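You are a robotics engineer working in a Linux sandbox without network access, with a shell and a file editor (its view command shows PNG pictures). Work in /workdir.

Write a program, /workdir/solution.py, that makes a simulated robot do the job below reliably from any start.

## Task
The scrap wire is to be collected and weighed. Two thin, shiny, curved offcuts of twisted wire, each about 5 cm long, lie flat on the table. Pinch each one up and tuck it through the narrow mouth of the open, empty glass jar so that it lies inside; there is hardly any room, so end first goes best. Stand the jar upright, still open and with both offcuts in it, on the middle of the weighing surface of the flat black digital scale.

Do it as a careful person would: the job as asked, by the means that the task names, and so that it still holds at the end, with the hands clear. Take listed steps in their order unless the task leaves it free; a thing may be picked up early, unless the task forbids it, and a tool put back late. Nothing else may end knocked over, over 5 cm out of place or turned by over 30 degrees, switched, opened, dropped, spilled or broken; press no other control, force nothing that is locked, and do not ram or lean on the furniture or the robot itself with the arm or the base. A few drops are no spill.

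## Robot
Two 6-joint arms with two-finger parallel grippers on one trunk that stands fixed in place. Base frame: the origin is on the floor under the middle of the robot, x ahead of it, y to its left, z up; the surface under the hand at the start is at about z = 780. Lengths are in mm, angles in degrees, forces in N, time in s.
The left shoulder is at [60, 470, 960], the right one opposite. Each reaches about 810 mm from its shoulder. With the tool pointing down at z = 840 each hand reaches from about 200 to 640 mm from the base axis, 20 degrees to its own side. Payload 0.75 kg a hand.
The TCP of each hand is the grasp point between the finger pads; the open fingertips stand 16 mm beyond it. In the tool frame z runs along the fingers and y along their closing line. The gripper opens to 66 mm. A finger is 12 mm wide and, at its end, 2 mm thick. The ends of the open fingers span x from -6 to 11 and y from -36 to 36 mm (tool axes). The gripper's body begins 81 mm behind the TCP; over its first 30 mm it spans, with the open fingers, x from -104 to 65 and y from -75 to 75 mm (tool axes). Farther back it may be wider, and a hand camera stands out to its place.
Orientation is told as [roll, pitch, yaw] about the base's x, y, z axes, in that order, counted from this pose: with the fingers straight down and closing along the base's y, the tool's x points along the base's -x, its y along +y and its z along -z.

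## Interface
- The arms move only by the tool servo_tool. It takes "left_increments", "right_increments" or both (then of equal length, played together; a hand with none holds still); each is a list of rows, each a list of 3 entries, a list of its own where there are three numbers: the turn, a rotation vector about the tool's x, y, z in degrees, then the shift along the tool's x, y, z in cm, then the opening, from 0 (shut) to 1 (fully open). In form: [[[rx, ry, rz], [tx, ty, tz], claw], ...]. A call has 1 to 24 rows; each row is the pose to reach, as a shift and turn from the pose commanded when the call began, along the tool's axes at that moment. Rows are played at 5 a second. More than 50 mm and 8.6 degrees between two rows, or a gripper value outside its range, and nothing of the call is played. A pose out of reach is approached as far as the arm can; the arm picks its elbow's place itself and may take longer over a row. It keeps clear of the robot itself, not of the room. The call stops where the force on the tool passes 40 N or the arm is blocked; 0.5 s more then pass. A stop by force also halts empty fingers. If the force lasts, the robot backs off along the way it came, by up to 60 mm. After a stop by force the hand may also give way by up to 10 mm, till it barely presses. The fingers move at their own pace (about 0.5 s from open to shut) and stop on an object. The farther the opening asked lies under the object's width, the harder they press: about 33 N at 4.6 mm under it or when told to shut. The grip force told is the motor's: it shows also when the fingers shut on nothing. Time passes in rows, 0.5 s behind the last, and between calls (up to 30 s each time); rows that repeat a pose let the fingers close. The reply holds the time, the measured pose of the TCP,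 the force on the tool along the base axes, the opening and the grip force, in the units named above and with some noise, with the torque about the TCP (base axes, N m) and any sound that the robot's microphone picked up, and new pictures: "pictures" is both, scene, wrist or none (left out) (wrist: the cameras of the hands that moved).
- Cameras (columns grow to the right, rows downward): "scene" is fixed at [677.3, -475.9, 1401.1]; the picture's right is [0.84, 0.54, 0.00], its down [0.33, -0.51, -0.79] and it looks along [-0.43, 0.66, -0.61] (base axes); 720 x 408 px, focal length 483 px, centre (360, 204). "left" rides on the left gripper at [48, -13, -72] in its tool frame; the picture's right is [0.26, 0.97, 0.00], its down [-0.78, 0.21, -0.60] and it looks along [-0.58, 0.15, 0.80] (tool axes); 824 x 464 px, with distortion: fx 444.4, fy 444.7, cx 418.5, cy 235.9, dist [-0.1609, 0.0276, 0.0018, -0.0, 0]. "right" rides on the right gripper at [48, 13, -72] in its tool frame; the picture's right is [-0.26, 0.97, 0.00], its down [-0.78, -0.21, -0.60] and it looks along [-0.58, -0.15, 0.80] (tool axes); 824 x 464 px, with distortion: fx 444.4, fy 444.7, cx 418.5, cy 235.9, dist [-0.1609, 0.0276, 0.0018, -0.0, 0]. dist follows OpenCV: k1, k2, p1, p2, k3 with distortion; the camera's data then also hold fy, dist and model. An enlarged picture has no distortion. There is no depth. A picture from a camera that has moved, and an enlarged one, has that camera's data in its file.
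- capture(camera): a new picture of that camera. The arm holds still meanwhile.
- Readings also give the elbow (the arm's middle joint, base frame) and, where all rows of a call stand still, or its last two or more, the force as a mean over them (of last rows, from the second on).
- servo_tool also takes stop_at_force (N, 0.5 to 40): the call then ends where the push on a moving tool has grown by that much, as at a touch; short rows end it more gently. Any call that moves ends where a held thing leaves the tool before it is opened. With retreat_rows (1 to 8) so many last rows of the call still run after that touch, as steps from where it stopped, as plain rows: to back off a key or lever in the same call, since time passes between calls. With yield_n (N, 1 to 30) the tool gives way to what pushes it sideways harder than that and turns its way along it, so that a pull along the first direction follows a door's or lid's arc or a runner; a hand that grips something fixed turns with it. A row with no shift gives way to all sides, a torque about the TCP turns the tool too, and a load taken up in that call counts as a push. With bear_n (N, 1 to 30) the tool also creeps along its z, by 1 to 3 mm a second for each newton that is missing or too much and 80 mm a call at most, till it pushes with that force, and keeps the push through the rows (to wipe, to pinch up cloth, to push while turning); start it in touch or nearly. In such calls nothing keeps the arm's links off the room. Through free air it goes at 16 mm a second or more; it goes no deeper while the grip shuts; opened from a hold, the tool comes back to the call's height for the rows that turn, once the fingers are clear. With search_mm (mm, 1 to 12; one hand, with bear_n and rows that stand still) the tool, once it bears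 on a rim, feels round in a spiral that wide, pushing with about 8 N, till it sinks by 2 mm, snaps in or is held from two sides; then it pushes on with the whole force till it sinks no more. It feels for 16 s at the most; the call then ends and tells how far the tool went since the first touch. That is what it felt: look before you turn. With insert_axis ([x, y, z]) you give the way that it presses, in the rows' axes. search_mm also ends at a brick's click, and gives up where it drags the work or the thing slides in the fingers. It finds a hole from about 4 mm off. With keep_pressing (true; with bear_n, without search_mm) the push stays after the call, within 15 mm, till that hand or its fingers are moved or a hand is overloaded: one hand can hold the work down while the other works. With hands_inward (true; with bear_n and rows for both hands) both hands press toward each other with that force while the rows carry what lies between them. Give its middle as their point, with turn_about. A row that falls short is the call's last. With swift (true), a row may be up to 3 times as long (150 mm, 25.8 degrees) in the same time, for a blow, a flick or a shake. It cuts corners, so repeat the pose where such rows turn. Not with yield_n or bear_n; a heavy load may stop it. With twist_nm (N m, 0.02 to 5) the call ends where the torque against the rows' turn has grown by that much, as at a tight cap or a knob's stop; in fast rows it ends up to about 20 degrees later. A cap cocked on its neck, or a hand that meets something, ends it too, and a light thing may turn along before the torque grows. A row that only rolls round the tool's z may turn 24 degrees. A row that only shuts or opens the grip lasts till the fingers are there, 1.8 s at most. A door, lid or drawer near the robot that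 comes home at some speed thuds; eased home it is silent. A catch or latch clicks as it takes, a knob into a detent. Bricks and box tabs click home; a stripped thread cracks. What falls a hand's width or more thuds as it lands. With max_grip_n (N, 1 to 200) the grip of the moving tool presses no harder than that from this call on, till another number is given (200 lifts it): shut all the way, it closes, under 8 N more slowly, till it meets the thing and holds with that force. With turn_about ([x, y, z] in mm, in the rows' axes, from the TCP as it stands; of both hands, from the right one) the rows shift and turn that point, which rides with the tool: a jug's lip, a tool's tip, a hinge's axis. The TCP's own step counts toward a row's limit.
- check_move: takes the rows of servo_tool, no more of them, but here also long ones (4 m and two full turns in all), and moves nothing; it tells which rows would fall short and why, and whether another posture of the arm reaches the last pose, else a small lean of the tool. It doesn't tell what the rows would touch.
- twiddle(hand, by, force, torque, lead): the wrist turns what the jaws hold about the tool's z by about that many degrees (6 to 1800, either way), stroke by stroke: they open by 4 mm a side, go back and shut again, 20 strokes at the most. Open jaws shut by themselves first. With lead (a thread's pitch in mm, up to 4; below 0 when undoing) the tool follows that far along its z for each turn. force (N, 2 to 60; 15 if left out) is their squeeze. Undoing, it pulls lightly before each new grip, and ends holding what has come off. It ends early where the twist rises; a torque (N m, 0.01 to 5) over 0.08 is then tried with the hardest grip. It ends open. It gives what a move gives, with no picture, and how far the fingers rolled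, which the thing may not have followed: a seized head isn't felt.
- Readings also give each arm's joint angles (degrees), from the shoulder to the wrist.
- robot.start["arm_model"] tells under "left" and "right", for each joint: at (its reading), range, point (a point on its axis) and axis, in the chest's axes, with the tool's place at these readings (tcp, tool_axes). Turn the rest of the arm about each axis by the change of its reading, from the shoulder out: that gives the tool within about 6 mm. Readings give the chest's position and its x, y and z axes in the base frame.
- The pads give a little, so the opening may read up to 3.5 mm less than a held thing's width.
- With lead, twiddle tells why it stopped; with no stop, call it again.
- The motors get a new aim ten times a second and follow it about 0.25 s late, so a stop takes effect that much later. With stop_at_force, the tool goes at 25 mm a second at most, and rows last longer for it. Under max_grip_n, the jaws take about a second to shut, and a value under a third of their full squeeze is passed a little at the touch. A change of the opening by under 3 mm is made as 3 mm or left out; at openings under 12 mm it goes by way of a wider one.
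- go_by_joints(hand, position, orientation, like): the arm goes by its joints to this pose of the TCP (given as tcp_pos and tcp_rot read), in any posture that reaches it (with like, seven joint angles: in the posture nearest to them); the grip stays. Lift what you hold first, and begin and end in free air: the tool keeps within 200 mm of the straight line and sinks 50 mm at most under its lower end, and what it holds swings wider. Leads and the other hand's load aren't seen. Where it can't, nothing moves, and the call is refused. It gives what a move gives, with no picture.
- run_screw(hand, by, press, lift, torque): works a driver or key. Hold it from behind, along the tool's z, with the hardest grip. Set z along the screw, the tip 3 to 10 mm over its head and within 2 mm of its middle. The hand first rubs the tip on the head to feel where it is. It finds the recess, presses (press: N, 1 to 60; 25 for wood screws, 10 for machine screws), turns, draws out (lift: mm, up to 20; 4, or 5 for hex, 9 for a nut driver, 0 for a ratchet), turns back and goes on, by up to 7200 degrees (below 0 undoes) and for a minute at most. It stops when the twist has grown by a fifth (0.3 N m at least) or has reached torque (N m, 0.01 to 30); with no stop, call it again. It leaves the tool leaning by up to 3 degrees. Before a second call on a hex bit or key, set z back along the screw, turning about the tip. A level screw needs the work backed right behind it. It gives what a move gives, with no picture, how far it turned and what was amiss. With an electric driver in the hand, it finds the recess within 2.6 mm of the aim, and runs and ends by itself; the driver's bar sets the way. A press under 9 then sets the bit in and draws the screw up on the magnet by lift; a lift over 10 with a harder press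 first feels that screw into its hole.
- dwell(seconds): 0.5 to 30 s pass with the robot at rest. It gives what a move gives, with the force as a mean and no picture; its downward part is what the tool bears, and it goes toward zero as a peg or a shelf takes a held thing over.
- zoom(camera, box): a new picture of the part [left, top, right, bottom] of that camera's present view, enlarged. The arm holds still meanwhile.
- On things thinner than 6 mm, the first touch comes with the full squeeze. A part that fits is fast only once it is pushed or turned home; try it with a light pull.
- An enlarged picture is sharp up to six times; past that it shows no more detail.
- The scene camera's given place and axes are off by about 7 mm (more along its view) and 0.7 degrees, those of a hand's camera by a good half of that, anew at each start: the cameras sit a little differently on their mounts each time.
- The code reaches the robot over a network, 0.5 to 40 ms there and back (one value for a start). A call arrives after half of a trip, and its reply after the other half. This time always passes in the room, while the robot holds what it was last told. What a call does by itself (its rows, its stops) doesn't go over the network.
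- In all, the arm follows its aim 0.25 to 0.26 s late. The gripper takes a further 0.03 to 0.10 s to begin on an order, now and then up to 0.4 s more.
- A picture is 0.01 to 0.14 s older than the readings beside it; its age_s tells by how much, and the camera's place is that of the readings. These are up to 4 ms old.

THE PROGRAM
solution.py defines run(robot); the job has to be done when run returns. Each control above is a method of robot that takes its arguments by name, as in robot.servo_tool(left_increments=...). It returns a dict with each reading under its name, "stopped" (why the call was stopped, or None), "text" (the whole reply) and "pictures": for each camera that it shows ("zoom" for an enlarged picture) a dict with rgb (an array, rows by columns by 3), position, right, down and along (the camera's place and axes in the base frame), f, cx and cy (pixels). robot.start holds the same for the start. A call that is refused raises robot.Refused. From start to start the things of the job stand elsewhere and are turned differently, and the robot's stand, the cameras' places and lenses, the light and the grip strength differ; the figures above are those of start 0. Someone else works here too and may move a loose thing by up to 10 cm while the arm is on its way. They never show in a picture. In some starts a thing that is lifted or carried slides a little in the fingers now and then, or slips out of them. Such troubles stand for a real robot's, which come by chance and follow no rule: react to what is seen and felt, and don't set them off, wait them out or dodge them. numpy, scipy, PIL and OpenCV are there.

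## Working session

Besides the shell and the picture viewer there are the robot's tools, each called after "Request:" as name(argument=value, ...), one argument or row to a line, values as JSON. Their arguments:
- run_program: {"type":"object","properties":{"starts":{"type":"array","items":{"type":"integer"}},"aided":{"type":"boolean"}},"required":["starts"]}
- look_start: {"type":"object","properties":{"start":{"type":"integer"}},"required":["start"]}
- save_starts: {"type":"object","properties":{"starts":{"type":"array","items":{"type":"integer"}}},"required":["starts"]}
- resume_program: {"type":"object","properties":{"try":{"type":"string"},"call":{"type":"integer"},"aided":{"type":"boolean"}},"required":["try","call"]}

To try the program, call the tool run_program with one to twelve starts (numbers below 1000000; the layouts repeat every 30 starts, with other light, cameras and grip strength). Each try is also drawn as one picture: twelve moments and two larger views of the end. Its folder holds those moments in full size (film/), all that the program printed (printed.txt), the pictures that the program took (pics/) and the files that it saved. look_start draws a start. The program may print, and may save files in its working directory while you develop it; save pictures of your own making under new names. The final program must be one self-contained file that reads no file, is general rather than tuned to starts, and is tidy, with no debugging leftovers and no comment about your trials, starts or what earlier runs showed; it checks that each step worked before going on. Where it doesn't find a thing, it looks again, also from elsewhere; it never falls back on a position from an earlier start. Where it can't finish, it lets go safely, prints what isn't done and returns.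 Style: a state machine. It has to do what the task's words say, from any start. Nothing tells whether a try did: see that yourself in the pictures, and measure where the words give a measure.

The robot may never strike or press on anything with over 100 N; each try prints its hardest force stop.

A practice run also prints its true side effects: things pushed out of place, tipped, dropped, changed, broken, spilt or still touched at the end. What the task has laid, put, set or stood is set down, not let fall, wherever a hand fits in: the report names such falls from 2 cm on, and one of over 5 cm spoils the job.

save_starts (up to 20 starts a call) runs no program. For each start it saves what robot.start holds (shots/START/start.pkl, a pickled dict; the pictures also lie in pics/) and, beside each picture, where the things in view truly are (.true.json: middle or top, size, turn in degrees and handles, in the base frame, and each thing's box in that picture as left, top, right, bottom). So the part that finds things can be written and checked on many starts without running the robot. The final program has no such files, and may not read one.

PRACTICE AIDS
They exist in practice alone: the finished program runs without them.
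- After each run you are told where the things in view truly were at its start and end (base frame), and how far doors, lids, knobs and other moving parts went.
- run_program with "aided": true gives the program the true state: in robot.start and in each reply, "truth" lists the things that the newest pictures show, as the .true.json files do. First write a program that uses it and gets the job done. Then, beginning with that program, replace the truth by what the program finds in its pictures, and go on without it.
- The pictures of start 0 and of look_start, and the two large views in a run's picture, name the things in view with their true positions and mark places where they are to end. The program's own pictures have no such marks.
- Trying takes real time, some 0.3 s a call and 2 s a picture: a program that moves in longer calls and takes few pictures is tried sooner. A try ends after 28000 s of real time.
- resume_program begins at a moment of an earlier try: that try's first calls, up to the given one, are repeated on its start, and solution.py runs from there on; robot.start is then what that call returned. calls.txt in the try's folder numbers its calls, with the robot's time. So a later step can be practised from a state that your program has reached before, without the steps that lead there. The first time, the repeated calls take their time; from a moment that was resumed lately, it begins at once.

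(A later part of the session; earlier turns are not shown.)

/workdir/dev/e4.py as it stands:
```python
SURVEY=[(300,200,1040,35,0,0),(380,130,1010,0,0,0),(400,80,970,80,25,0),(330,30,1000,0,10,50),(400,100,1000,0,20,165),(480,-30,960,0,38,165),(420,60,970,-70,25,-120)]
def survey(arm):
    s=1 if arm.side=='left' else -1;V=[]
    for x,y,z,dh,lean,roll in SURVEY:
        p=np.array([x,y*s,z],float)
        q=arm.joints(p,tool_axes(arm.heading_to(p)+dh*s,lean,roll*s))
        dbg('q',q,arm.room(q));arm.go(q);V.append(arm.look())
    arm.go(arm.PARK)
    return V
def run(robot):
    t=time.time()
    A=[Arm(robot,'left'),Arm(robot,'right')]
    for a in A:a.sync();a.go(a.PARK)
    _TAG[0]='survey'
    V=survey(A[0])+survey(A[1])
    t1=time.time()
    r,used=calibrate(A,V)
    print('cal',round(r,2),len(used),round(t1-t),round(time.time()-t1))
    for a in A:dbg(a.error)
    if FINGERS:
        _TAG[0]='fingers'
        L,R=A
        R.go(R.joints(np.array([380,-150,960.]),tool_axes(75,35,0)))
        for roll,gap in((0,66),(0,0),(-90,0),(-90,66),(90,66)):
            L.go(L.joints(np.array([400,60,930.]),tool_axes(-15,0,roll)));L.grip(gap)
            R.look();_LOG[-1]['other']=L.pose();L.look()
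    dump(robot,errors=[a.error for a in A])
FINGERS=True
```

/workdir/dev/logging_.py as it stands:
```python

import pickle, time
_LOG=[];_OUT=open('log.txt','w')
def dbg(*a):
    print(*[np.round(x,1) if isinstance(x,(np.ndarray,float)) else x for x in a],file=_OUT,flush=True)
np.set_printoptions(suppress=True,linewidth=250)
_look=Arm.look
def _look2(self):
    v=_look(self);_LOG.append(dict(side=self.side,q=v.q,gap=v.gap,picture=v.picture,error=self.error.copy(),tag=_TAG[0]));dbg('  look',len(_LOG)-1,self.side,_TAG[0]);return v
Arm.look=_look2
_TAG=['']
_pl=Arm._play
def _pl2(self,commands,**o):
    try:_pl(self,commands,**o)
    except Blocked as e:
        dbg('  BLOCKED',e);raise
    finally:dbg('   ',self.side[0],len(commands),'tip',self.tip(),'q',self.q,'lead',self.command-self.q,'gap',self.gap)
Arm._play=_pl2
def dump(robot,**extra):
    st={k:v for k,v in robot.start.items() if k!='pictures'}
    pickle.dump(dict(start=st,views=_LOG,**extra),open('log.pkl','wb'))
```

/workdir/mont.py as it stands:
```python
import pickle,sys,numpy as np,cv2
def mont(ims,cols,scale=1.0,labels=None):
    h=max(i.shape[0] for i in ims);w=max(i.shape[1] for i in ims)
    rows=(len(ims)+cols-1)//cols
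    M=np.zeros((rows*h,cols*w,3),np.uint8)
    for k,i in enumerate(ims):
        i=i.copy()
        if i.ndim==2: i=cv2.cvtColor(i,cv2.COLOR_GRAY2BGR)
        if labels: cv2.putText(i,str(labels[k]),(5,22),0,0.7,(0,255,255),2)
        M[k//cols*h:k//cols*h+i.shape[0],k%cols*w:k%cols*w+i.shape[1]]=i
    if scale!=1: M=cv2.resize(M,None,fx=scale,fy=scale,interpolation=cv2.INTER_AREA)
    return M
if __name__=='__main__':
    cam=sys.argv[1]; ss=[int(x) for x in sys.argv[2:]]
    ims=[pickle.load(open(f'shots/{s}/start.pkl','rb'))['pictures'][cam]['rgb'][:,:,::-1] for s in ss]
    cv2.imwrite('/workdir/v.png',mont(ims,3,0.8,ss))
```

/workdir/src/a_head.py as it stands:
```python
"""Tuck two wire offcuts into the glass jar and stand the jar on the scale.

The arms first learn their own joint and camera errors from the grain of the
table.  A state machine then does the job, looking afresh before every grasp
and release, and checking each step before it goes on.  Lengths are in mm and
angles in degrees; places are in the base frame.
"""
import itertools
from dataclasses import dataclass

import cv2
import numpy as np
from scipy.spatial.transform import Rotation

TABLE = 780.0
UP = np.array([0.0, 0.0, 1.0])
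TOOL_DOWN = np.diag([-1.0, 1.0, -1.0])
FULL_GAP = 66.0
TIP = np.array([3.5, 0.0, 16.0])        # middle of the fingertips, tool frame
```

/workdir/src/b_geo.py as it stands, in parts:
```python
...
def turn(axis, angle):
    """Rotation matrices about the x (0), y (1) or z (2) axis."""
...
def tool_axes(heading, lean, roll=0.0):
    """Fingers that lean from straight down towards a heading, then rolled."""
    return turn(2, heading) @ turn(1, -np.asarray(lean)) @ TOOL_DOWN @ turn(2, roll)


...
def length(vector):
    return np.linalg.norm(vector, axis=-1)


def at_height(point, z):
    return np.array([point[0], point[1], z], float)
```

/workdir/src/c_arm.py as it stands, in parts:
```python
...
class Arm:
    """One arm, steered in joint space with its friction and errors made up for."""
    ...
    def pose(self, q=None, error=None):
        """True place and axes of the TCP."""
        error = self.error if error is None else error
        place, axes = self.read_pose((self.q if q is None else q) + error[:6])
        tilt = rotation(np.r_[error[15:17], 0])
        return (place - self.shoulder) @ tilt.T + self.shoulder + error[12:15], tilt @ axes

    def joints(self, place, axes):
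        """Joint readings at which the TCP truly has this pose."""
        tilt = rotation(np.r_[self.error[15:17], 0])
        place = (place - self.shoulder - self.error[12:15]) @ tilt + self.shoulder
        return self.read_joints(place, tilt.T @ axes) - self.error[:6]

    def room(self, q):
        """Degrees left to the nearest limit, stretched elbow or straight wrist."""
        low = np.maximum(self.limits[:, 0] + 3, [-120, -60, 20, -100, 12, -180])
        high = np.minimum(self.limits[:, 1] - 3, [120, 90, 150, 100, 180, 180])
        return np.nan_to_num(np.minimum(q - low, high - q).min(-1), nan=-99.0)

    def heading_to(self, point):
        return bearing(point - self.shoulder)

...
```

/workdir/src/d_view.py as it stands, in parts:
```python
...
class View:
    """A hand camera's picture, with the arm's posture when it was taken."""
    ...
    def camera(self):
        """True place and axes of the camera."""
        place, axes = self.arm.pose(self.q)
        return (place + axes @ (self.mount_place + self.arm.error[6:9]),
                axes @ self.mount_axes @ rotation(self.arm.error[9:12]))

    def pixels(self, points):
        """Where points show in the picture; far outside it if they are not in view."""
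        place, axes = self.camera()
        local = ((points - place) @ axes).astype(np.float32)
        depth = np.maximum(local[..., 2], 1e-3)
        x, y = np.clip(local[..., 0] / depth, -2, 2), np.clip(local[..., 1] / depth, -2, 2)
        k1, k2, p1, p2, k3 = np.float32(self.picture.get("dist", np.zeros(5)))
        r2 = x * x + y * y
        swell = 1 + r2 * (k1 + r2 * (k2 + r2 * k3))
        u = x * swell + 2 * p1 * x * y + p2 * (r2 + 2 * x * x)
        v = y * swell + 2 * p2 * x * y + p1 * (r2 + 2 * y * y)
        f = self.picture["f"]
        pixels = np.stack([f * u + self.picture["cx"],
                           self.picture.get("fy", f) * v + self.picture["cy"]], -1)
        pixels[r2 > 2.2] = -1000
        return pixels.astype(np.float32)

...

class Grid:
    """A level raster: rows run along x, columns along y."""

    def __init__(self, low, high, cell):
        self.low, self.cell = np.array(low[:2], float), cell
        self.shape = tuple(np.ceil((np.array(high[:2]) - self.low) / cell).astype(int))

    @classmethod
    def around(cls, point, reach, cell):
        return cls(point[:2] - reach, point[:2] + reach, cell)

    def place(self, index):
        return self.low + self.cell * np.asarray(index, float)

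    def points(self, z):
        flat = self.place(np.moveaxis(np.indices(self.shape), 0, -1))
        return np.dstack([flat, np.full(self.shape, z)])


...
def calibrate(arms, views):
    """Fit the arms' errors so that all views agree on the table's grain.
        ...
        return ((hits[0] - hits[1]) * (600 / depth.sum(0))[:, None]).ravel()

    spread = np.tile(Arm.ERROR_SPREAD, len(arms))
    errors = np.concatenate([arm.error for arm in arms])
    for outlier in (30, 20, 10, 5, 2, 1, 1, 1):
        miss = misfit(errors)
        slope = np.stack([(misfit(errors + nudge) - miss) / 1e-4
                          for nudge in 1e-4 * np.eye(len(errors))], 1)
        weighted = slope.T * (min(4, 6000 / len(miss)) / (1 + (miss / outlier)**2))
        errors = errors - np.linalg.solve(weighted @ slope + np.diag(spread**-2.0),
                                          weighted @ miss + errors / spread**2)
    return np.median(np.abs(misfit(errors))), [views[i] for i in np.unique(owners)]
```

```bash
cd /workdir; cat > dev/off.py <<'E'
import os,sys,types,pickle,glob
sys.path.insert(0,'/workdir')
from mont import mont
for f in sorted(glob.glob('/workdir/src/*.py')): exec(compile(open(f).read(),f,'exec'))
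np.set_printoptions(suppress=True,linewidth=220)
def load(run):
    D=pickle.load(open(f'/workdir/runs/{run}/log.pkl','rb'));rb=types.SimpleNamespace(start=D['start'])
    A={s:Arm(rb,s) for s in('left','right')};V=[]
    for e in D['views']:
        a=A[e['side']];a.q=e['q'];a.gap=e['gap'];v=View(a,e['picture']);v.tag=e['tag'];v.e=e;V.append(v)
    for a,er in zip(A.values(),D['errors']):a.error=er
    return A,V,D
def bgr(x): return np.ascontiguousarray(np.clip(x,0,255).astype(np.uint8)[:,:,::-1])
def save(im,n='v.png'): cv2.imwrite('/workdir/'+n,im)
E
python3 - <<'E'
exec(open('/workdir/dev/off.py').read())
A,V,D=load('006_start3');print([a.error.round(1) for a in A.values()])
ims=[]
for v in V:
    if 'other' in v.e:
        p,R=v.e['other'];eye,_=v.camera();loc=R.T@(eye-p);print(loc.round())
        # ortho onto tool plane facing the camera
        ax=0 if abs(loc[0])>abs(loc[1]) else 1
        a=np.arange(-125,125,.5);z=np.arange(-150,30,.5);Z,Aa=np.meshgrid(z,a,indexing='ij')
        P=np.zeros(Z.shape+(3,));P[...,2]=Z;P[...,1-ax]=Aa;P[...,ax]=(np.sign(loc[1])*v.e.get('g',0) if ax else 3.5)
        im=bgr(cv2.remap(v.rgb,v.pixels(P@R.T+p),None,cv2.INTER_CUBIC)*1.5)
        for k in range(-120,121,20):im[:,int((k+125)*2)][::3]=(0,255,255) if k==0 else (0,200,0)
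        for k in range(-140,30,20):im[int((k+150)*2)][::3]=(0,255,255) if k==0 else (0,200,0)
        ims.append(im)
save(mont(ims,3))
E
```

```text
[array([ 5.3, -0.2, -0.1,  0.3, -1.5,  2.5,  1. ,  6.8, -3.4,  0.3, -0.1, -0.2, 38.3, -0.3, -0.2,  0.1,  0.2]), array([ -5.8,  -0.3,  -0.1,   1.5,   1.3,  -0.3,  -1.6,   0.6,   0. ,  -0.1,   0.2,   0.1, -38.3,   0.3,   0.4,  -0.2,   0.3])]
[ -22. -288.  -65.]
[ -17. -288.  -59.]
[291. -20. -63.]
[287. -18. -55.]
[-287.   19.  -57.]
```

View /workdir/v.png

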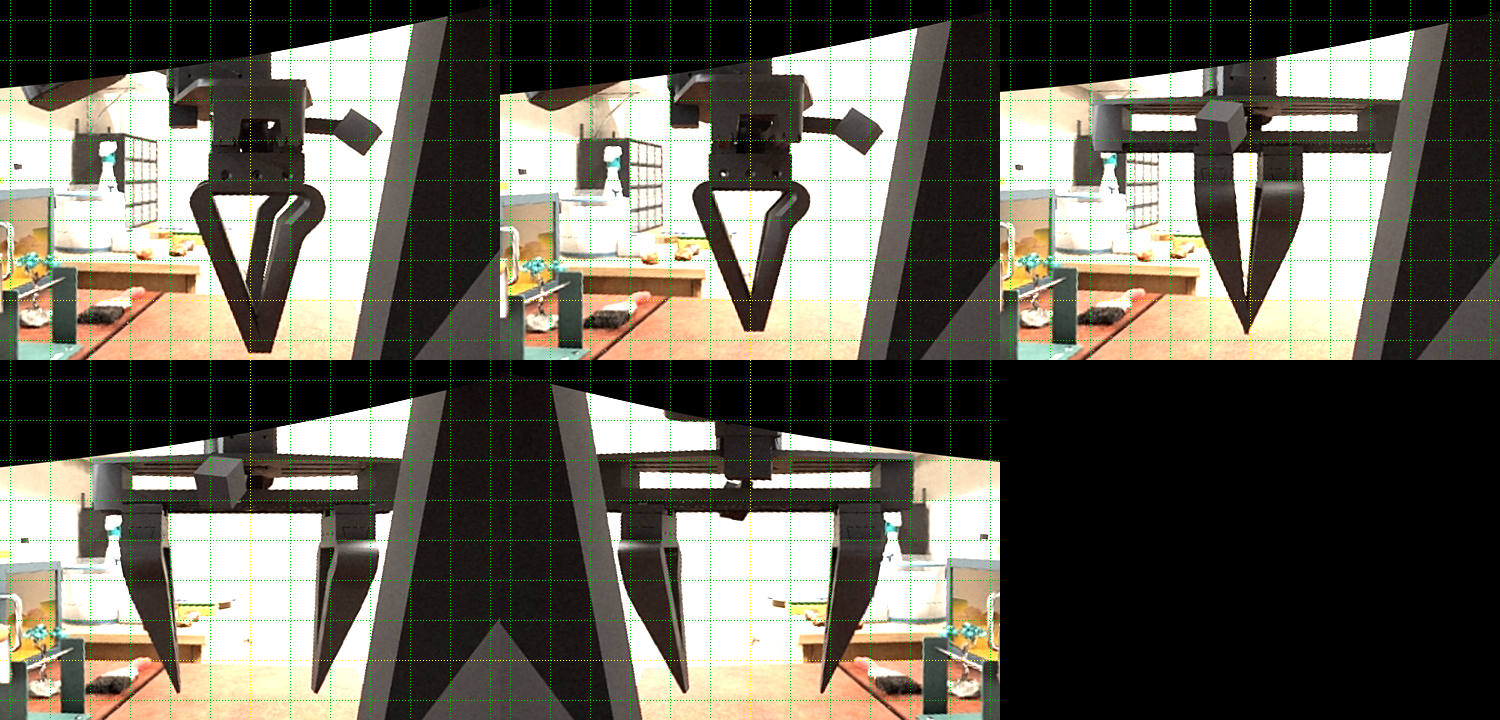

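```bash
cd /workdir; python3 - <<'E'
import re
p='src/d_view.py';s=open(p).read()
s=s.replace('''        weighted = slope.T * (min(4, 6000 / len(miss)) / (1 + (miss / outlier)**2))
''','''        doubt = 1 + np.repeat(length(miss.reshape(-1, 2)) / outlier, 2)**2
        weighted = slope.T * (min(4, 6000 / len(miss)) / doubt)
''')
a=s.index('    def pixels(self');b=s.index('class Grid')
s=s[:a]+'''    def _slopes(self, points):
        """Directions to points, as right and down per unit along the view."""
        place, axes = self.camera()
        local = ((points - place) @ axes).astype(np.float32)
        return np.clip(local[..., :2] / np.maximum(local[..., 2:], 1e-3), -8, 8)

    def sample(self, points):
        """The colours at a raster of points, and which of these are in plain view."""
        slopes = self._slopes(points)
        x, y = np.moveaxis(slopes, -1, 0)
        k1, k2, p1, p2, k3 = np.float32(self.picture.get("dist", np.zeros(5)))
        r2 = x * x + y * y
        swell = 1 + r2 * (k1 + r2 * (k2 + r2 * k3))
        f = self.picture["f"]
        u = f * (x * swell + 2 * p1 * x * y + p2 * (r2 + 2 * x * x)) + self.picture["cx"]
        v = (self.picture.get("fy", f) * (y * swell + 2 * p2 * x * y + p1 * (r2 + 2 * y * y))
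             + self.picture["cy"])
        height, width = self.rgb.shape[:2]
        inside = (r2 < 2.2) & (u > 1) & (u < width - 2) & (v > 1) & (v < height - 2)
        u, v = (np.where(inside, part, -9).astype(np.float32) for part in (u, v))
        hidden = cv2.remap(self._fingers(), 300 * slopes + 450, None, cv2.INTER_NEAREST)
        return cv2.remap(self.rgb, u, v, cv2.INTER_LINEAR).astype(np.float32), inside & (hidden == 0)

    def _fingers(self):
        """Mask of the fingers over the directions of view, with a small margin."""
        place, axes = self.arm.pose(self.q)
        mask = np.zeros((900, 900), np.uint8)
        for sense in (-1, 1):
            corners = (FINGER + [0, self.gap / 2, 0]) * [1, sense, 1]
            outline = np.int32(300 * self._slopes(place + corners @ axes.T) + 450)
            cv2.fillConvexPoly(mask, cv2.convexHull(outline), 1)
        return cv2.dilate(mask, np.ones((11, 11), np.uint8))

    def from_above(self, grid, z):
        """The picture laid onto a level grid at height z."""
        return self.sample(grid.points(z))


'''+s[b:]
open(p,'w').write(s)
p='src/a_head.py';s=open(p).read()
s+='''# Corners of one finger in the tool frame, with y counted outward from its pad.
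FINGER = np.array([[x, y, z] for z, xs, ys in ((16, (-2, 9), (0, 2)), (-20, (-16, 18), (2, 19)),
                                              (-50, (-29, 31), (4, 27)), (-74, (-22, 22), (6, 27)))
                   for x in xs for y in ys], float)

'''
open(p,'w').write(s)
E
sed -i 's/^FINGERS=True/FINGERS=False/' dev/e4.py; cat src/a_head.py src/b_geo.py src/c_arm.py src/d_view.py dev/logging_.py dev/e4.py > solution.py
python3 - <<'E'
exec(open('/workdir/dev/off.py').read())
A,V,D=load('006_start3')
for a in A.values():a.error=a.error*0
r,u=calibrate(list(A.values()),V[:14]);print(r,len(u),[a.error.round(1) for a in A.values()])
g=Grid((220,-300),(660,400),1.5);ims=[]
for v in V[:7]+V[9:10]:
    im,s=v.from_above(g,780);im[~s]=im[~s]*0.5+[0,0,90];ims.append(bgr(im)[::-1,::-1])
save(mont(ims,4))
E
```

```text
0.24227320523877605 14 [array([ 0.5, -0.2, -0.1,  0.3, -1.4,  2.5,  0.8,  7. , -3.5,  0.3, -0.1, -0.2, -0.8,  1. , -0.9,  0. ,  0.2]), array([-1. , -0.2, -0.1,  1.5,  1.3, -0.3, -1.6,  0.6, -0. , -0.1,  0.2,  0.1,  0.8, -1. ,  0. , -0.2,  0.2])]
```

View /workdir/v.png

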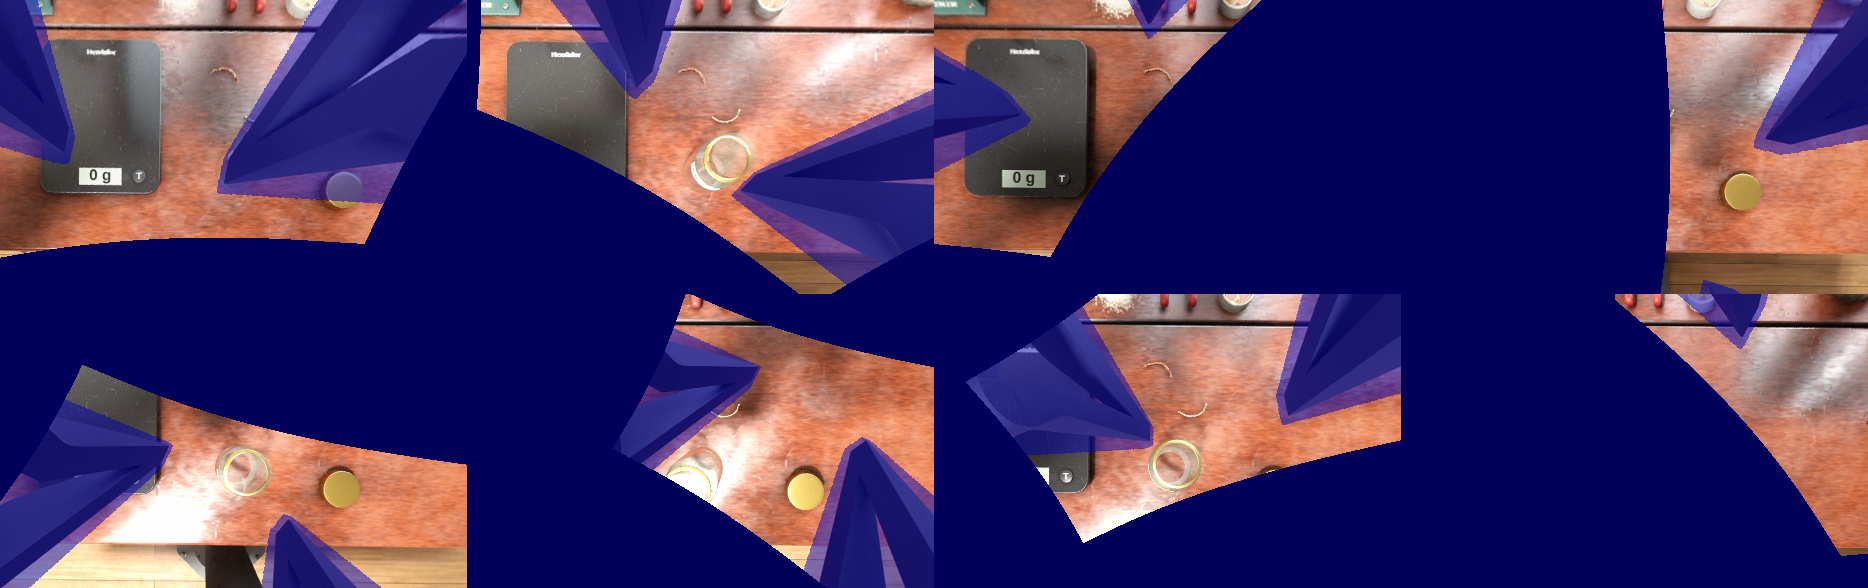

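```bash
cd /workdir; python3 - <<'E'
p='src/d_view.py';s=open(p).read()
s=s.replace('''            cv2.fillConvexPoly(mask, cv2.convexHull(outline), 1)
''','''            for first in range(0, len(outline) - 4, 4):
                cv2.fillConvexPoly(mask, cv2.convexHull(outline[first:first + 8]), 1)
''')
open(p,'w').write(s)
p='src/a_head.py';s=open(p).read()
s=s.replace('''(-20, (-16, 18), (2, 19)),
                                              (-50,''','''(-36, (-23, 22), (3, 24)),
                                              (-50,''').replace('(-36, (-23, 22), (3, 24))','(-34, (-22, 22), (3, 25))')
open(p,'w').write(s)
E
python3 - <<'E'
exec(open('/workdir/dev/off.py').read())
A,V,D=load('006_start3');a=A['left'];a.error*=0;v=V[0]
g=Grid((240,-390),(610,400),20);P=g.points(780);rng=np.random.default_rng(0)
W=np.where(np.abs(P[...,1]+40)<260,1,0.0)+np.where((P[...,1]>=220)&(P[...,0]>300),0.4,0)
types_=[(0,0,40),(0,0,-20),(80,25,-40),(-70,25,-120),(0,20,160),(0,38,-160),(0,15,90)]
C=[]
for dh,lean,roll in types_:
    c=[]
    for x in range(260,560,20):
      for y in range(-80,320,30):
        for z in(980,1020):
            p=np.array([x,y,z],float);q=a.joints(p,tool_axes(a.heading_to(p)+dh,lean,roll))
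            if a.room(q)<8:continue
            v.q=q;im,s=v.sample(P);eye,_=v.camera();d=length(P-eye)
            w=s*np.clip((330/d)**2*(eye[2]-780)/d,0,0.8)
            c.append(((x,y,z,dh,lean,roll),w+w[:,::-1]))
    C.append(c)
best=None
for tr in range(6):
    sel=[c[rng.integers(len(c))] for c in C]
    for it in range(4):
        for k,c in enumerate(C):
            rest=sum(s[1] for i,s in enumerate(sel) if i!=k)
            sel[k]=max(c,key=lambda e:(W*np.log(0.5+rest+e[1])).sum())
    tot=sum(s[1] for s in sel);sc=(W*np.log(.5+tot)).sum()
    if best is None or sc>best[0]:best=(sc,sel,tot)
for s in best[1]:
    x,y,z,dh,lean,roll=s[0];p=np.array([x,y,z],float);print(s[0],a.joints(p,tool_axes(a.heading_to(p)+dh,lean,roll)).round())
print(best[2][::2,:20:2].round(1))
E
```

```text
(320, 220, 1020, 0, 0, 40) [ 44.   1.  97.  -0.  82. -40.]
(280, 100, 1020, 0, 0, -20) [59. 14. 79. -0. 87. 20.]
(360, 10, 980, 80, 25, -40) [ 66.  41.  47. -25.  92. 128.]
(300, 70, 1020, -70, 25, -120) [49. 17. 78. 25. 81. 37.]
(520, 160, 1020, 0, 20, 160) [  34.   26.   63.    0.   71. -160.]
(440, 130, 1020, 0, 38, -160) [ 42.   7.  97.   0.  38. 160.]
(460, 280, 980, 0, 15, 90) [ 25.   8.  97.  -0.  60. -90.]
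[[0.3 0.6 0.7 0.8 1.8 3.4 3.7 4.  4.4 4.5]
 [0.3 0.3 1.6 1.6 1.9 4.2 4.2 5.2 5.3 5.8]
 [0.4 0.3 1.2 2.6 2.4 4.4 5.4 5.3 5.9 5.9]
 [0.1 0.2 1.7 3.1 3.6 3.8 4.7 6.  6.6 6. ]
 [0.3 1.  1.9 3.  4.  4.9 5.5 7.3 7.3 5.8]
 [0.3 1.5 1.8 3.7 4.7 5.3 5.3 7.4 7.1 6.3]
 [0.7 1.3 1.7 3.5 4.  4.5 4.4 5.8 7.1 6.5]
 [0.2 0.7 1.7 2.6 3.3 4.3 4.7 5.4 5.6 6.8]
 [1.1 1.4 2.3 2.2 3.1 4.3 4.4 4.9 5.1 5.2]
 [1.1 1.3 1.7 2.  2.1 2.4 2.1 2.9 3.3 4. ]]
```

```bash
cd /workdir; sed -i 's/^SURVEY=.*/SURVEY=[(520,160,1020,0,20,160),(460,280,980,0,15,90),(320,220,1020,0,0,40),(280,100,1020,0,0,-20),(300,70,1020,-70,25,-120),(360,10,980,80,25,-40),(440,130,1020,0,38,-160)]/' dev/e4.py; cat src/a_head.py src/b_geo.py src/c_arm.py src/d_view.py dev/logging_.py dev/e4.py > solution.py
```

```text
(no output)
```

Request:
run_program(
  starts=[1,2,5,7,9,11,17,28],
)

```text
start 1: the program ran to its end; ended at 58 s after 36 calls; force stops 0; side effects: none; picture: runs/007_start1/film.png
truly, at the start (base frame, mm): twisted copper offcut middle [477.0, -96.0, 781.0], turned -119.0 degrees; empty bead jar middle [473.0, 56.0, 826.0], turned 168.0 degrees; twisted brass offcut middle [274.0, -29.0, 781.0], turned -130.0 degrees; bead scale pan top [438.0, 250.0, 798.0], turned -90.0 degrees; bead scale tare button middle [334.0, 195.0, 799.0], slid to -0.0 (shut 0.0, open 2.0); lid of the empty bead jar middle [320.0, -100.0, 787.0], turned -90.0 degrees; bead scale middle [420.0, 250.0, 789.0], turned -90.0 degrees; coiler crank middle [605.0, 312.0, 899.0], turned to 0.0 degrees (shut 0.0, open 360.0); tree pendant in its resin mould middle [605.0, -45.0, 786.0], turned -90.0 degrees; bead dish middle [700.0, 200.0, 806.0], turned -90.0 degrees; coiler reel middle [678.0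, 400.0, 820.0], turned to 0.0 degrees (shut 0.0, open 360.0); pliers middle [671.0, 32.0, 788.0], turned 0.0 degrees
truly, at the end (base frame, mm): twisted copper offcut middle [477.0, -96.0, 781.0], turned -119.0 degrees; empty bead jar middle [473.0, 56.0, 826.0], turned 168.0 degrees; twisted brass offcut middle [274.0, -29.0, 781.0], turned -130.0 degrees; bead scale pan top [438.0, 250.0, 798.0], turned -90.0 degrees; coiler crank middle [605.0, 312.0, 899.0], turned to 0.0 degrees (shut 0.0, open 360.0); trailing bead plant middle [603.0, -397.0, 837.0], turned -90.0 degrees; flat copper tree middle [608.0, -511.0, 821.0], turned -90.0 degrees; bead scale middle [420.0, 250.0, 789.0], turned -90.0 degrees; little copper tree middle [611.0, -604.0, 820.0], turned -90.0 degrees; bead scale tare button middle [334.0, 195.0, 799.0], slid to -0.0 (shut 0.0, open 2.0); coiler reel middle [678.0, 400.0, 820.0], turned to 0.0 degrees (shut 0.0, open 360.0); mixed chip tree middle [710.0, -417.0, 843.0], turned -90.0 degrees; small bead plant middle [592.0, -686.0, 815.0], turned -90.0 degrees; lime bead wisteria middle [712.0, -544.0, 850.0], turned -90.0 degrees; lacy copper tree middle [651.0, -289.0, 846.0], turned -90.0 degrees
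truly, parts that move: bead scale tare button slides from 0 (shut) to 2 (open) mm: -0 at the start, -0 to -0 on the way, -0 at the end; coiler crank turns from 0 (shut) to 360 (open) degrees: 0 at the start, 0 to 0 on the way, 0 at the end; coiler reel turns from 0 (shut) to 360 (open) degrees: 0 at the start, 0 to 0 on the way, 0 at the end; turntable switch slides from 0 (shut) to 16 (open) mm: 0 at the start, 0 to 0 on the way, 0 at the end
cal 0.17 14 45 5

start 2: the program ran to its end; ended at 57 s after 36 calls; force stops 0; side effects: none; picture: runs/007_start2/film.png
truly, at the start (base frame, mm): twisted copper offcut middle [509.0, -239.0, 781.0], turned -136.0 degrees; empty bead jar middle [520.0, 28.0, 826.0], turned -151.0 degrees; twisted brass offcut middle [395.0, 5.0, 781.0], turned -70.0 degrees; bead scale pan top [438.0, 200.0, 798.0], turned -90.0 degrees; lid of the empty bead jar middle [320.0, -150.0, 787.0], turned -90.0 degrees; bead scale tare button middle [334.0, 145.0, 799.0], slid to -0.0 (shut 0.0, open 2.0); bead scale middle [420.0, 200.0, 789.0], turned -90.0 degrees; tree pendant in its resin mould middle [605.0, -95.0, 786.0], turned -90.0 degrees; coiler crank middle [605.0, 262.0, 899.0], turned to 0.0 degrees (shut 0.0, open 360.0); lacy copper tree middle [651.0, -339.0, 846.0], turned -90.0 degrees
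truly, at the end (base frame, mm): twisted copper offcut middle [509.0, -239.0, 781.0], turned -136.0 degrees; empty bead jar middle [520.0, 28.0, 826.0], turned -151.0 degrees; twisted brass offcut middle [395.0, 5.0, 781.0], turned -70.0 degrees; bead scale pan top [438.0, 200.0, 798.0], turned -90.0 degrees; trailing bead plant middle [603.0, -447.0, 837.0], turned -90.0 degrees; coiler crank middle [605.0, 262.0, 899.0], turned to 0.0 degrees (shut 0.0, open 360.0); flat copper tree middle [608.0, -561.0, 821.0], turned -90.0 degrees; mixed chip tree middle [710.0, -467.0, 843.0], turned -90.0 degrees; lacy copper tree middle [651.0, -339.0, 846.0], turned -90.0 degrees; bead scale middle [420.0, 200.0, 789.0], turned -90.0 degrees; dusting brush middle [605.0, 630.0, 788.0], turned -90.0 degrees; little copper tree middle [611.0, -653.0, 820.0], turned -90.0 degrees; coiler reel middle [678.0, 350.0, 820.0], turned to 0.0 degrees (shut 0.0, open 360.0); turquoise sapling set in fresh resin middle [688.0, 519.0, 830.0], turned -90.0 degrees; lime bead wisteria middle [712.0, -594.0, 850.0], turned -90.0 degrees; olive pebble tree middle [738.0, -366.0, 850.0], turned -90.0 degrees
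truly, parts that move: bead scale tare button slides from 0 (shut) to 2 (open) mm: -0 at the start, -0 to -0 on the way, -0 at the end; coiler crank turns from 0 (shut) to 360 (open) degrees: 0 at the start, 0 to 0 on the way, 0 at the end; coiler reel turns from 0 (shut) to 360 (open) degrees: 0 at the start, 0 to 0 on the way, 0 at the end; turntable switch slides from 0 (shut) to 16 (open) mm: 0 at the start, 0 to 0 on the way, 0 at the end
cal 0.24 14 43 6

start 5: the program ran to its end; ended at 58 s after 36 calls; force stops 0; side effects: none; picture: runs/007_start5/film.png
truly, at the start (base frame, mm): twisted copper offcut middle [407.0, -79.0, 781.0], turned 18.0 degrees; empty bead jar middle [452.0, 58.0, 826.0], turned 99.0 degrees; twisted brass offcut middle [364.0, -1.0, 781.0], turned 97.0 degrees; bead scale pan top [438.0, 250.0, 798.0], turned -90.0 degrees; bead scale tare button middle [334.0, 195.0, 799.0], slid to -0.0 (shut 0.0, open 2.0); lid of the empty bead jar middle [320.0, -100.0, 787.0], turned -90.0 degrees; bead scale middle [420.0, 250.0, 789.0], turned -90.0 degrees; coiler crank middle [605.0, 312.0, 899.0], turned to 0.0 degrees (shut 0.0, open 360.0); tree pendant in its resin mould middle [605.0, -45.0, 786.0], turned -90.0 degrees
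truly, at the end (base frame, mm): twisted copper offcut middle [407.0, -79.0, 781.0], turned 18.0 degrees; empty bead jar middle [452.0, 58.0, 826.0], turned 99.0 degrees; twisted brass offcut middle [364.0, -1.0, 781.0], turned 97.0 degrees; bead scale pan top [438.0, 250.0, 798.0], turned -90.0 degrees; coiler crank middle [605.0, 312.0, 899.0], turned to 0.0 degrees (shut 0.0, open 360.0); trailing bead plant middle [603.0, -397.0, 837.0], turned -90.0 degrees; flat copper tree middle [608.0, -511.0, 821.0], turned -90.0 degrees; bead scale middle [420.0, 250.0, 789.0], turned -90.0 degrees; little copper tree middle [611.0, -603.0, 820.0], turned -90.0 degrees; bead scale tare button middle [334.0, 195.0, 799.0], slid to -0.0 (shut 0.0, open 2.0); mixed chip tree middle [710.0, -417.0, 843.0], turned -90.0 degrees; coiler reel middle [678.0, 400.0, 820.0], turned to 0.0 degrees (shut 0.0, open 360.0); small bead plant middle [592.0, -685.0, 815.0], turned -90.0 degrees; lime bead wisteria middle [712.0, -544.0, 850.0], turned -90.0 degrees; lacy copper tree middle [651.0, -289.0, 846.0], turned -90.0 degrees
truly, parts that move: bead scale tare button slides from 0 (shut) to 2 (open) mm: -0 at the start, -0 to -0 on the way, -0 at the end; coiler crank turns from 0 (shut) to 360 (open) degrees: 0 at the start, 0 to 0 on the way, 0 at the end; coiler reel turns from 0 (shut) to 360 (open) degrees: 0 at the start, 0 to 0 on the way, 0 at the end
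cal 0.27 14 45 7

start 7: the program ran to its end; ended at 57 s after 36 calls; force stops 0; side effects: none; picture: runs/007_start7/film.png
truly, at the start (base frame, mm): twisted copper offcut middle [330.0, -12.0, 781.0], turned 58.0 degrees; empty bead jar middle [406.0, 14.0, 826.0], turned 165.0 degrees; twisted brass offcut middle [496.0, -43.0, 781.0], turned -92.0 degrees; bead scale pan top [438.0, 250.0, 798.0], turned -90.0 degrees; bead scale tare button middle [334.0, 195.0, 799.0], slid to -0.0 (shut 0.0, open 2.0); lid of the empty bead jar middle [320.0, -100.0, 787.0], turned -90.0 degrees; bead scale middle [420.0, 250.0, 789.0], turned -90.0 degrees; coiler crank middle [605.0, 312.0, 899.0], turned to 0.0 degrees (shut 0.0, open 360.0); tree pendant in its resin mould middle [605.0, -45.0, 786.0], turned -90.0 degrees; lacy copper tree middle [651.0, -289.0, 846.0], turned -90.0 degrees; trailing bead plant middle [603.0, -397.0, 837.0], turned -90.0 degrees; pliers middle [671.0, 32.0, 788.0], turned 0.0 degrees
truly, at the end (base frame, mm): twisted copper offcut middle [330.0, -12.0, 781.0], turned 58.0 degrees; empty bead jar middle [406.0, 14.0, 826.0], turned 165.0 degrees; twisted brass offcut middle [496.0, -43.0, 781.0], turned -92.0 degrees; bead scale pan top [438.0, 250.0, 798.0], turned -90.0 degrees; coiler crank middle [605.0, 312.0, 899.0], turned to 0.0 degrees (shut 0.0, open 360.0); trailing bead plant middle [603.0, -397.0, 837.0], turned -90.0 degrees; flat copper tree middle [608.0, -511.0, 821.0], turned -90.0 degrees; bead scale middle [420.0, 250.0, 789.0], turned -90.0 degrees; little copper tree middle [611.0, -603.0, 820.0], turned -90.0 degrees; mixed chip tree middle [710.0, -417.0, 843.0], turned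 -90.0 degrees; bead scale tare button middle [334.0, 195.0, 799.0], slid to -0.0 (shut 0.0, open 2.0); small bead plant middle [592.0, -685.0, 815.0], turned -90.0 degrees; lime bead wisteria middle [712.0, -544.0, 850.0], turned -90.0 degrees; lacy copper tree middle [651.0, -289.0, 846.0], turned -90.0 degrees; bronze bead tree middle [698.0, -637.0, 820.0], turned -90.0 degrees
truly, parts that move: bead scale tare button slides from 0 (shut) to 2 (open) mm: -0 at the start, -0 to -0 on the way, -0 at the end; coiler crank turns from 0 (shut) to 360 (open) degrees: 0 at the start, 0 to 0 on the way, 0 at the end; coiler reel turns from 0 (shut) to 360 (open) degrees: 0 at the start, 0 to 0 on the way, 0 at the end
cal 0.21 14 43 8

start 9: the program ran to its end; ended at 58 s after 36 calls; force stops 0; side effects: none; picture: runs/007_start9/film.png
truly, at the start (base frame, mm): twisted copper offcut middle [539.0, 30.0, 781.0], turned 134.0 degrees; empty bead jar middle [457.0, 102.0, 826.0], turned 149.0 degrees; twisted brass offcut middle [578.0, -49.0, 781.0], turned -80.0 degrees; bead scale pan top [488.0, 250.0, 798.0], turned -90.0 degrees; bead scale tare button middle [384.0, 195.0, 799.0], slid to -0.0 (shut 0.0, open 2.0); lid of the empty bead jar middle [370.0, -100.0, 787.0], turned -90.0 degrees; bead scale middle [470.0, 250.0, 789.0], turned -90.0 degrees; coiler crank middle [655.0, 312.0, 899.0], turned to 0.0 degrees (shut 0.0, open 360.0)
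truly, at the end (base frame, mm): twisted copper offcut middle [539.0, 30.0, 781.0], turned 134.0 degrees; empty bead jar middle [457.0, 102.0, 826.0], turned 149.0 degrees; twisted brass offcut middle [578.0, -49.0, 781.0], turned -80.0 degrees; bead scale pan top [488.0, 250.0, 798.0], turned -90.0 degrees; coiler crank middle [655.0, 312.0, 899.0], turned to 0.0 degrees (shut 0.0, open 360.0); bead scale middle [470.0, 250.0, 789.0], turned -90.0 degrees; trailing bead plant middle [653.0, -397.0, 837.0], turned -90.0 degrees; flat copper tree middle [658.0, -511.0, 821.0], turned -90.0 degrees; bead scale tare button middle [384.0, 195.0, 799.0], slid to -0.0 (shut 0.0, open 2.0); little copper tree middle [661.0, -604.0, 820.0], turned -90.0 degrees; small bead plant middle [642.0, -686.0, 815.0], turned -90.0 degrees
truly, parts that move: bead scale tare button slides from 0 (shut) to 2 (open) mm: -0 at the start, -0 to -0 on the way, -0 at the end; coiler crank turns from 0 (shut) to 360 (open) degrees: 0 at the start, 0 to 0 on the way, 0 at the end; coiler reel turns from 0 (shut) to 360 (open) degrees: 0 at the start, 0 to 0 on the way, 0 at the end; turntable switch slides from 0 (shut) to 16 (open) mm: 0 at the start, 0 to 0 on the way, 0 at the end
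cal 0.26 14 44 6

start 11: the program ran to its end; ended at 57 s after 36 calls; force stops 0; side effects: none; picture: runs/007_start11/film.png
truly, at the start (base frame, mm): twisted copper offcut middle [391.0, -186.0, 781.0], turned 145.0 degrees; empty bead jar middle [388.0, 3.0, 826.0], turned 118.0 degrees; twisted brass offcut middle [393.0, -109.0, 781.0], turned 144.0 degrees; bead scale pan top [438.0, 200.0, 798.0], turned -90.0 degrees; bead scale tare button middle [334.0, 145.0, 799.0], slid to -0.0 (shut 0.0, open 2.0); lid of the empty bead jar middle [320.0, -150.0, 787.0], turned -90.0 degrees; bead scale middle [420.0, 200.0, 789.0], turned -90.0 degrees; coiler crank middle [605.0, 262.0, 899.0], turned to 0.0 degrees (shut 0.0, open 360.0); tree pendant in its resin mould middle [605.0, -95.0, 786.0], turned -90.0 degrees
truly, at the end (base frame, mm): twisted copper offcut middle [391.0, -186.0, 781.0], turned 145.0 degrees; empty bead jar middle [388.0, 3.0, 826.0], turned 118.0 degrees; twisted brass offcut middle [393.0, -109.0, 781.0], turned 144.0 degrees; bead scale pan top [438.0, 200.0, 798.0], turned -90.0 degrees; trailing bead plant middle [603.0, -447.0, 837.0], turned -90.0 degrees; coiler crank middle [605.0, 262.0, 899.0], turned to 0.0 degrees (shut 0.0, open 360.0); flat copper tree middle [608.0, -561.0, 821.0], turned -90.0 degrees; dusting brush middle [605.0, 630.0, 788.0], turned -90.0 degrees; mixed chip tree middle [710.0, -467.0, 843.0], turned -90.0 degrees; bead scale middle [420.0, 200.0, 789.0], turned -90.0 degrees; lacy copper tree middle [651.0, -339.0, 846.0], turned -90.0 degrees; little copper tree middle [611.0, -654.0, 820.0], turned -90.0 degrees; coiler reel middle [678.0, 350.0, 820.0],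 turned to 0.0 degrees (shut 0.0, open 360.0); turquoise sapling set in fresh resin middle [688.0, 518.0, 830.0], turned -90.0 degrees; lime bead wisteria middle [712.0, -594.0, 850.0], turned -90.0 degrees; olive pebble tree middle [738.0, -366.0, 850.0], turned -90.0 degrees
truly, parts that move: bead scale tare button slides from 0 (shut) to 2 (open) mm: -0 at the start, -0 to -0 on the way, -0 at the end; coiler crank turns from 0 (shut) to 360 (open) degrees: 0 at the start, 0 to 0 on the way, 0 at the end; coiler reel turns from 0 (shut) to 360 (open) degrees: 0 at the start, 0 to 0 on the way, 0 at the end; turntable switch slides from 0 (shut) to 16 (open) mm: 0 at the start, 0 to 0 on the way, 0 at the end
cal 0.3 14 44 4

start 17: the program ran to its end; ended at 57 s after 36 calls; force stops 0; side effects: none; picture: runs/007_start17/film.png
truly, at the start (base frame, mm): twisted copper offcut middle [564.0, -54.0, 781.0], turned -85.0 degrees; empty bead jar middle [462.0, 130.0, 826.0], turned -35.0 degrees; twisted brass offcut middle [340.0, 74.0, 781.0], turned -81.0 degrees; bead scale pan top [488.0, 300.0, 798.0], turned -90.0 degrees; bead scale tare button middle [384.0, 245.0, 799.0], slid to -0.0 (shut 0.0, open 2.0); small bead plant middle [642.0, -636.0, 815.0], turned -90.0 degrees; garnet chip tree middle [662.0, -741.0, 821.0], turned -90.0 degrees; little copper tree middle [661.0, -554.0, 820.0], turned -90.0 degrees; black chip tree middle [726.0, -687.0, 838.0], turned -90.0 degrees; bead scale middle [470.0, 300.0, 789.0], turned -90.0 degrees; flat copper tree middle [658.0, -461.0, 821.0], turned -90.0 degrees; amber chip tree middle [694.0, -819.0, 862.0], turned -90.0 degrees; bronze bead tree middle [748.0, -587.0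, 820.0], turned -90.0 degrees; bead lavender pot middle [657.0, -877.0, 833.0], turned -90.0 degrees; lid of the empty bead jar middle [370.0, -50.0, 787.0], turned -90.0 degrees
truly, at the end (base frame, mm): twisted copper offcut middle [564.0, -54.0, 781.0], turned -85.0 degrees; empty bead jar middle [462.0, 130.0, 826.0], turned -35.0 degrees; twisted brass offcut middle [340.0, 74.0, 781.0], turned -81.0 degrees; bead scale pan top [488.0, 300.0, 798.0], turned -90.0 degrees; coiler crank middle [655.0, 362.0, 899.0], turned to 0.0 degrees (shut 0.0, open 360.0); bead scale middle [470.0, 300.0, 789.0], turned -90.0 degrees; bead scale tare button middle [384.0, 245.0, 799.0], slid to -0.0 (shut 0.0, open 2.0); flat copper tree middle [658.0, -461.0, 821.0], turned -90.0 degrees; trailing bead plant middle [653.0, -347.0, 837.0], turned -90.0 degrees; little copper tree middle [661.0, -554.0, 820.0], turned -90.0 degrees; small bead plant middle [642.0, -636.0, 815.0], turned -90.0 degrees; coiler reel middle [728.0, 450.0, 820.0], turned to 0.0 degrees (shut 0.0, open 360.0)
truly, parts that move: bead scale tare button slides from 0 (shut) to 2 (open) mm: -0 at the start, -0 to -0 on the way, -0 at the end; coiler crank turns from 0 (shut) to 360 (open) degrees: 0 at the start, 0 to 0 on the way, 0 at the end; coiler reel turns from 0 (shut) to 360 (open) degrees: 0 at the start, 0 to 0 on the way, 0 at the end
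cal 0.21 14 43 8

start 28: the program ran to its end; ended at 57 s after 36 calls; force stops 0; side effects: none; picture: runs/007_start28/film.png
truly, at the start (base frame, mm): twisted copper offcut middle [388.0, -128.0, 781.0], turned -161.0 degrees; empty bead jar middle [353.0, -2.0, 826.0], turned 62.0 degrees; twisted brass offcut middle [341.0, 75.0, 781.0], turned -13.0 degrees; bead scale pan top [438.0, 250.0, 798.0], turned -90.0 degrees; bead scale tare button middle [334.0, 195.0, 799.0], slid to -0.0 (shut 0.0, open 2.0); lid of the empty bead jar middle [320.0, -100.0, 787.0], turned -90.0 degrees; bead scale middle [420.0, 250.0, 789.0], turned -90.0 degrees; coiler crank middle [605.0, 312.0, 899.0], turned to 0.0 degrees (shut 0.0, open 360.0); tree pendant in its resin mould middle [605.0, -45.0, 786.0], turned -90.0 degrees
truly, at the end (base frame, mm): twisted copper offcut middle [388.0, -128.0, 781.0], turned -161.0 degrees; empty bead jar middle [353.0, -2.0, 826.0], turned 62.0 degrees; twisted brass offcut middle [341.0, 75.0, 781.0], turned -13.0 degrees; bead scale pan top [438.0, 250.0, 798.0], turned -90.0 degrees; coiler crank middle [605.0, 312.0, 899.0], turned to 0.0 degrees (shut 0.0, open 360.0); trailing bead plant middle [603.0, -397.0, 837.0], turned -90.0 degrees; flat copper tree middle [608.0, -511.0, 821.0], turned -90.0 degrees; bead scale middle [420.0, 250.0, 789.0], turned -90.0 degrees; little copper tree middle [611.0, -603.0, 820.0], turned -90.0 degrees; mixed chip tree middle [710.0, -417.0, 843.0], turned -90.0 degrees; bead scale tare button middle [334.0, 195.0, 799.0], slid to -0.0 (shut 0.0, open 2.0); small bead plant middle [592.0, -685.0, 815.0], turned -90.0 degrees; coiler reel middle [678.0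, 400.0, 820.0], turned to 0.0 degrees (shut 0.0, open 360.0); lime bead wisteria middle [712.0, -544.0, 850.0], turned -90.0 degrees; lacy copper tree middle [651.0, -289.0, 846.0], turned -90.0 degrees; bronze bead tree middle [698.0, -637.0, 820.0], turned -90.0 degrees
truly, parts that move: bead scale tare button slides from 0 (shut) to 2 (open) mm: -0 at the start, -0 to -0 on the way, -0 at the end; coiler crank turns from 0 (shut) to 360 (open) degrees: 0 at the start, 0 to 0 on the way, 0 at the end; coiler reel turns from 0 (shut) to 360 (open) degrees: 0 at the start, 0 to 0 on the way, 0 at the end
cal 0.25 14 45 5
```

```bash
cd /workdir; cat >> dev/off.py <<'E'
import json,warnings
warnings.simplefilter('ignore')
def truth(s):
    T={}
    for c in ['scene','left','right']:
        for t in json.load(open(f'/workdir/shots/{s%30}/pics/000_{c}.true.json'))['things']:T.setdefault(t['name'],t)
    return T
def fused(V,g,z):
    S=[v.from_above(g,z) for v in V];a=np.array([np.where(s[...,None],im,np.nan) for im,s in S]);return np.nan_to_num(np.nanmedian(a,0))
S7=[1,2,5,7,9,11,17,28]
E
python3 - <<'E'
exec(open('/workdir/dev/off.py').read())
ims=[];w=[]
for s in S7:
    A,V,D=load(f'007_start{s}');T=truth(s)
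    print(s,*[a.error[[0,1,2,3,4,5,12,13,14]].round(1) for a in A.values()])
    if s in(2,7,9,17):ims.append(bgr(fused(V,Grid((220,-330),(660,420),1.2),781))[::-1,::-1])
    for n in('twisted copper offcut','twisted brass offcut'):
        t=T[n];a=np.arange(-40,40,.25);X,Y=np.meshgrid(a,a[40:-40]);P=np.stack([X,Y,0*X],-1)@turn(2,t['yaw']).T+at_height(t['centre'],781.5)
        S=[v.sample(P) for v in V];im=np.nan_to_num(np.nanmedian([np.where(k[...,None],i,np.nan) for i,k in S],0));im=bgr(im);im[120,::4]=255;im[::4,160]=255
        if s in(2,7,9,17):w.append(im)
a=mont(ims,2);b=mont(w,4);save(np.vstack([np.pad(a,((0,0),(0,b.shape[1]-a.shape[1]),(0,0))),b]))
E
```

```text
1 [ 1.2 -0.2 -0.2 -4.2 -0.6  2.9 -0.3 -1.7 -0.5] [ 0.7 -0.4 -0.5 -1.4 -1.   1.3  0.3  1.7 -0.6]
2 [-0.   0.3  0.  -1.7  1.6  2.6  0.5 -0.8  0.5] [ 0.9  0.2 -0.4 -1.1 -1.2  2.3 -0.5  0.8 -0.2]
5 [-2.2 -0.1  0.2  5.6 -1.3 -4.3  0.5  2.9 -0.5] [-1.3  0.4 -0.6  4.3 -2.2 -0.8 -0.5 -2.9  0.9]
7 [ 0.3  0.1 -0.3  0.1 -0.7  3.  -0.3 -0.3  0.5] [-0.2  0.3 -0.1 -0.2  0.4  2.   0.3  0.3 -0.2]
9 [-0.2 -0.   0.2 -0.   1.7 -0.1 -0.3  1.5  0.8] [-0.7 -0.6 -0.3  2.9  1.3  0.7  0.3 -1.5  2.2]
11 [ 0.7 -0.3 -0.2 -2.3 -0.4 -4.4 -0.2 -0.4 -1.1] [ 0.4 -0.  -0.4 -0.9 -0.2 -1.4  0.2  0.4  2.5]
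17 [-1.   0.5  0.2  2.9  1.4  1.5  0.2  2.7  0. ] [-0.7  0.   0.1  2.1  1.3 -0.8 -0.2 -2.7  1.7]
28 [ 1.4  0.2  0.1 -3.3 -1.5  1.  -0.8 -2.1 -2.5] [ 0.   0.6  0.6 -1.9  0.3 -1.   0.8  2.1  1. ]
```

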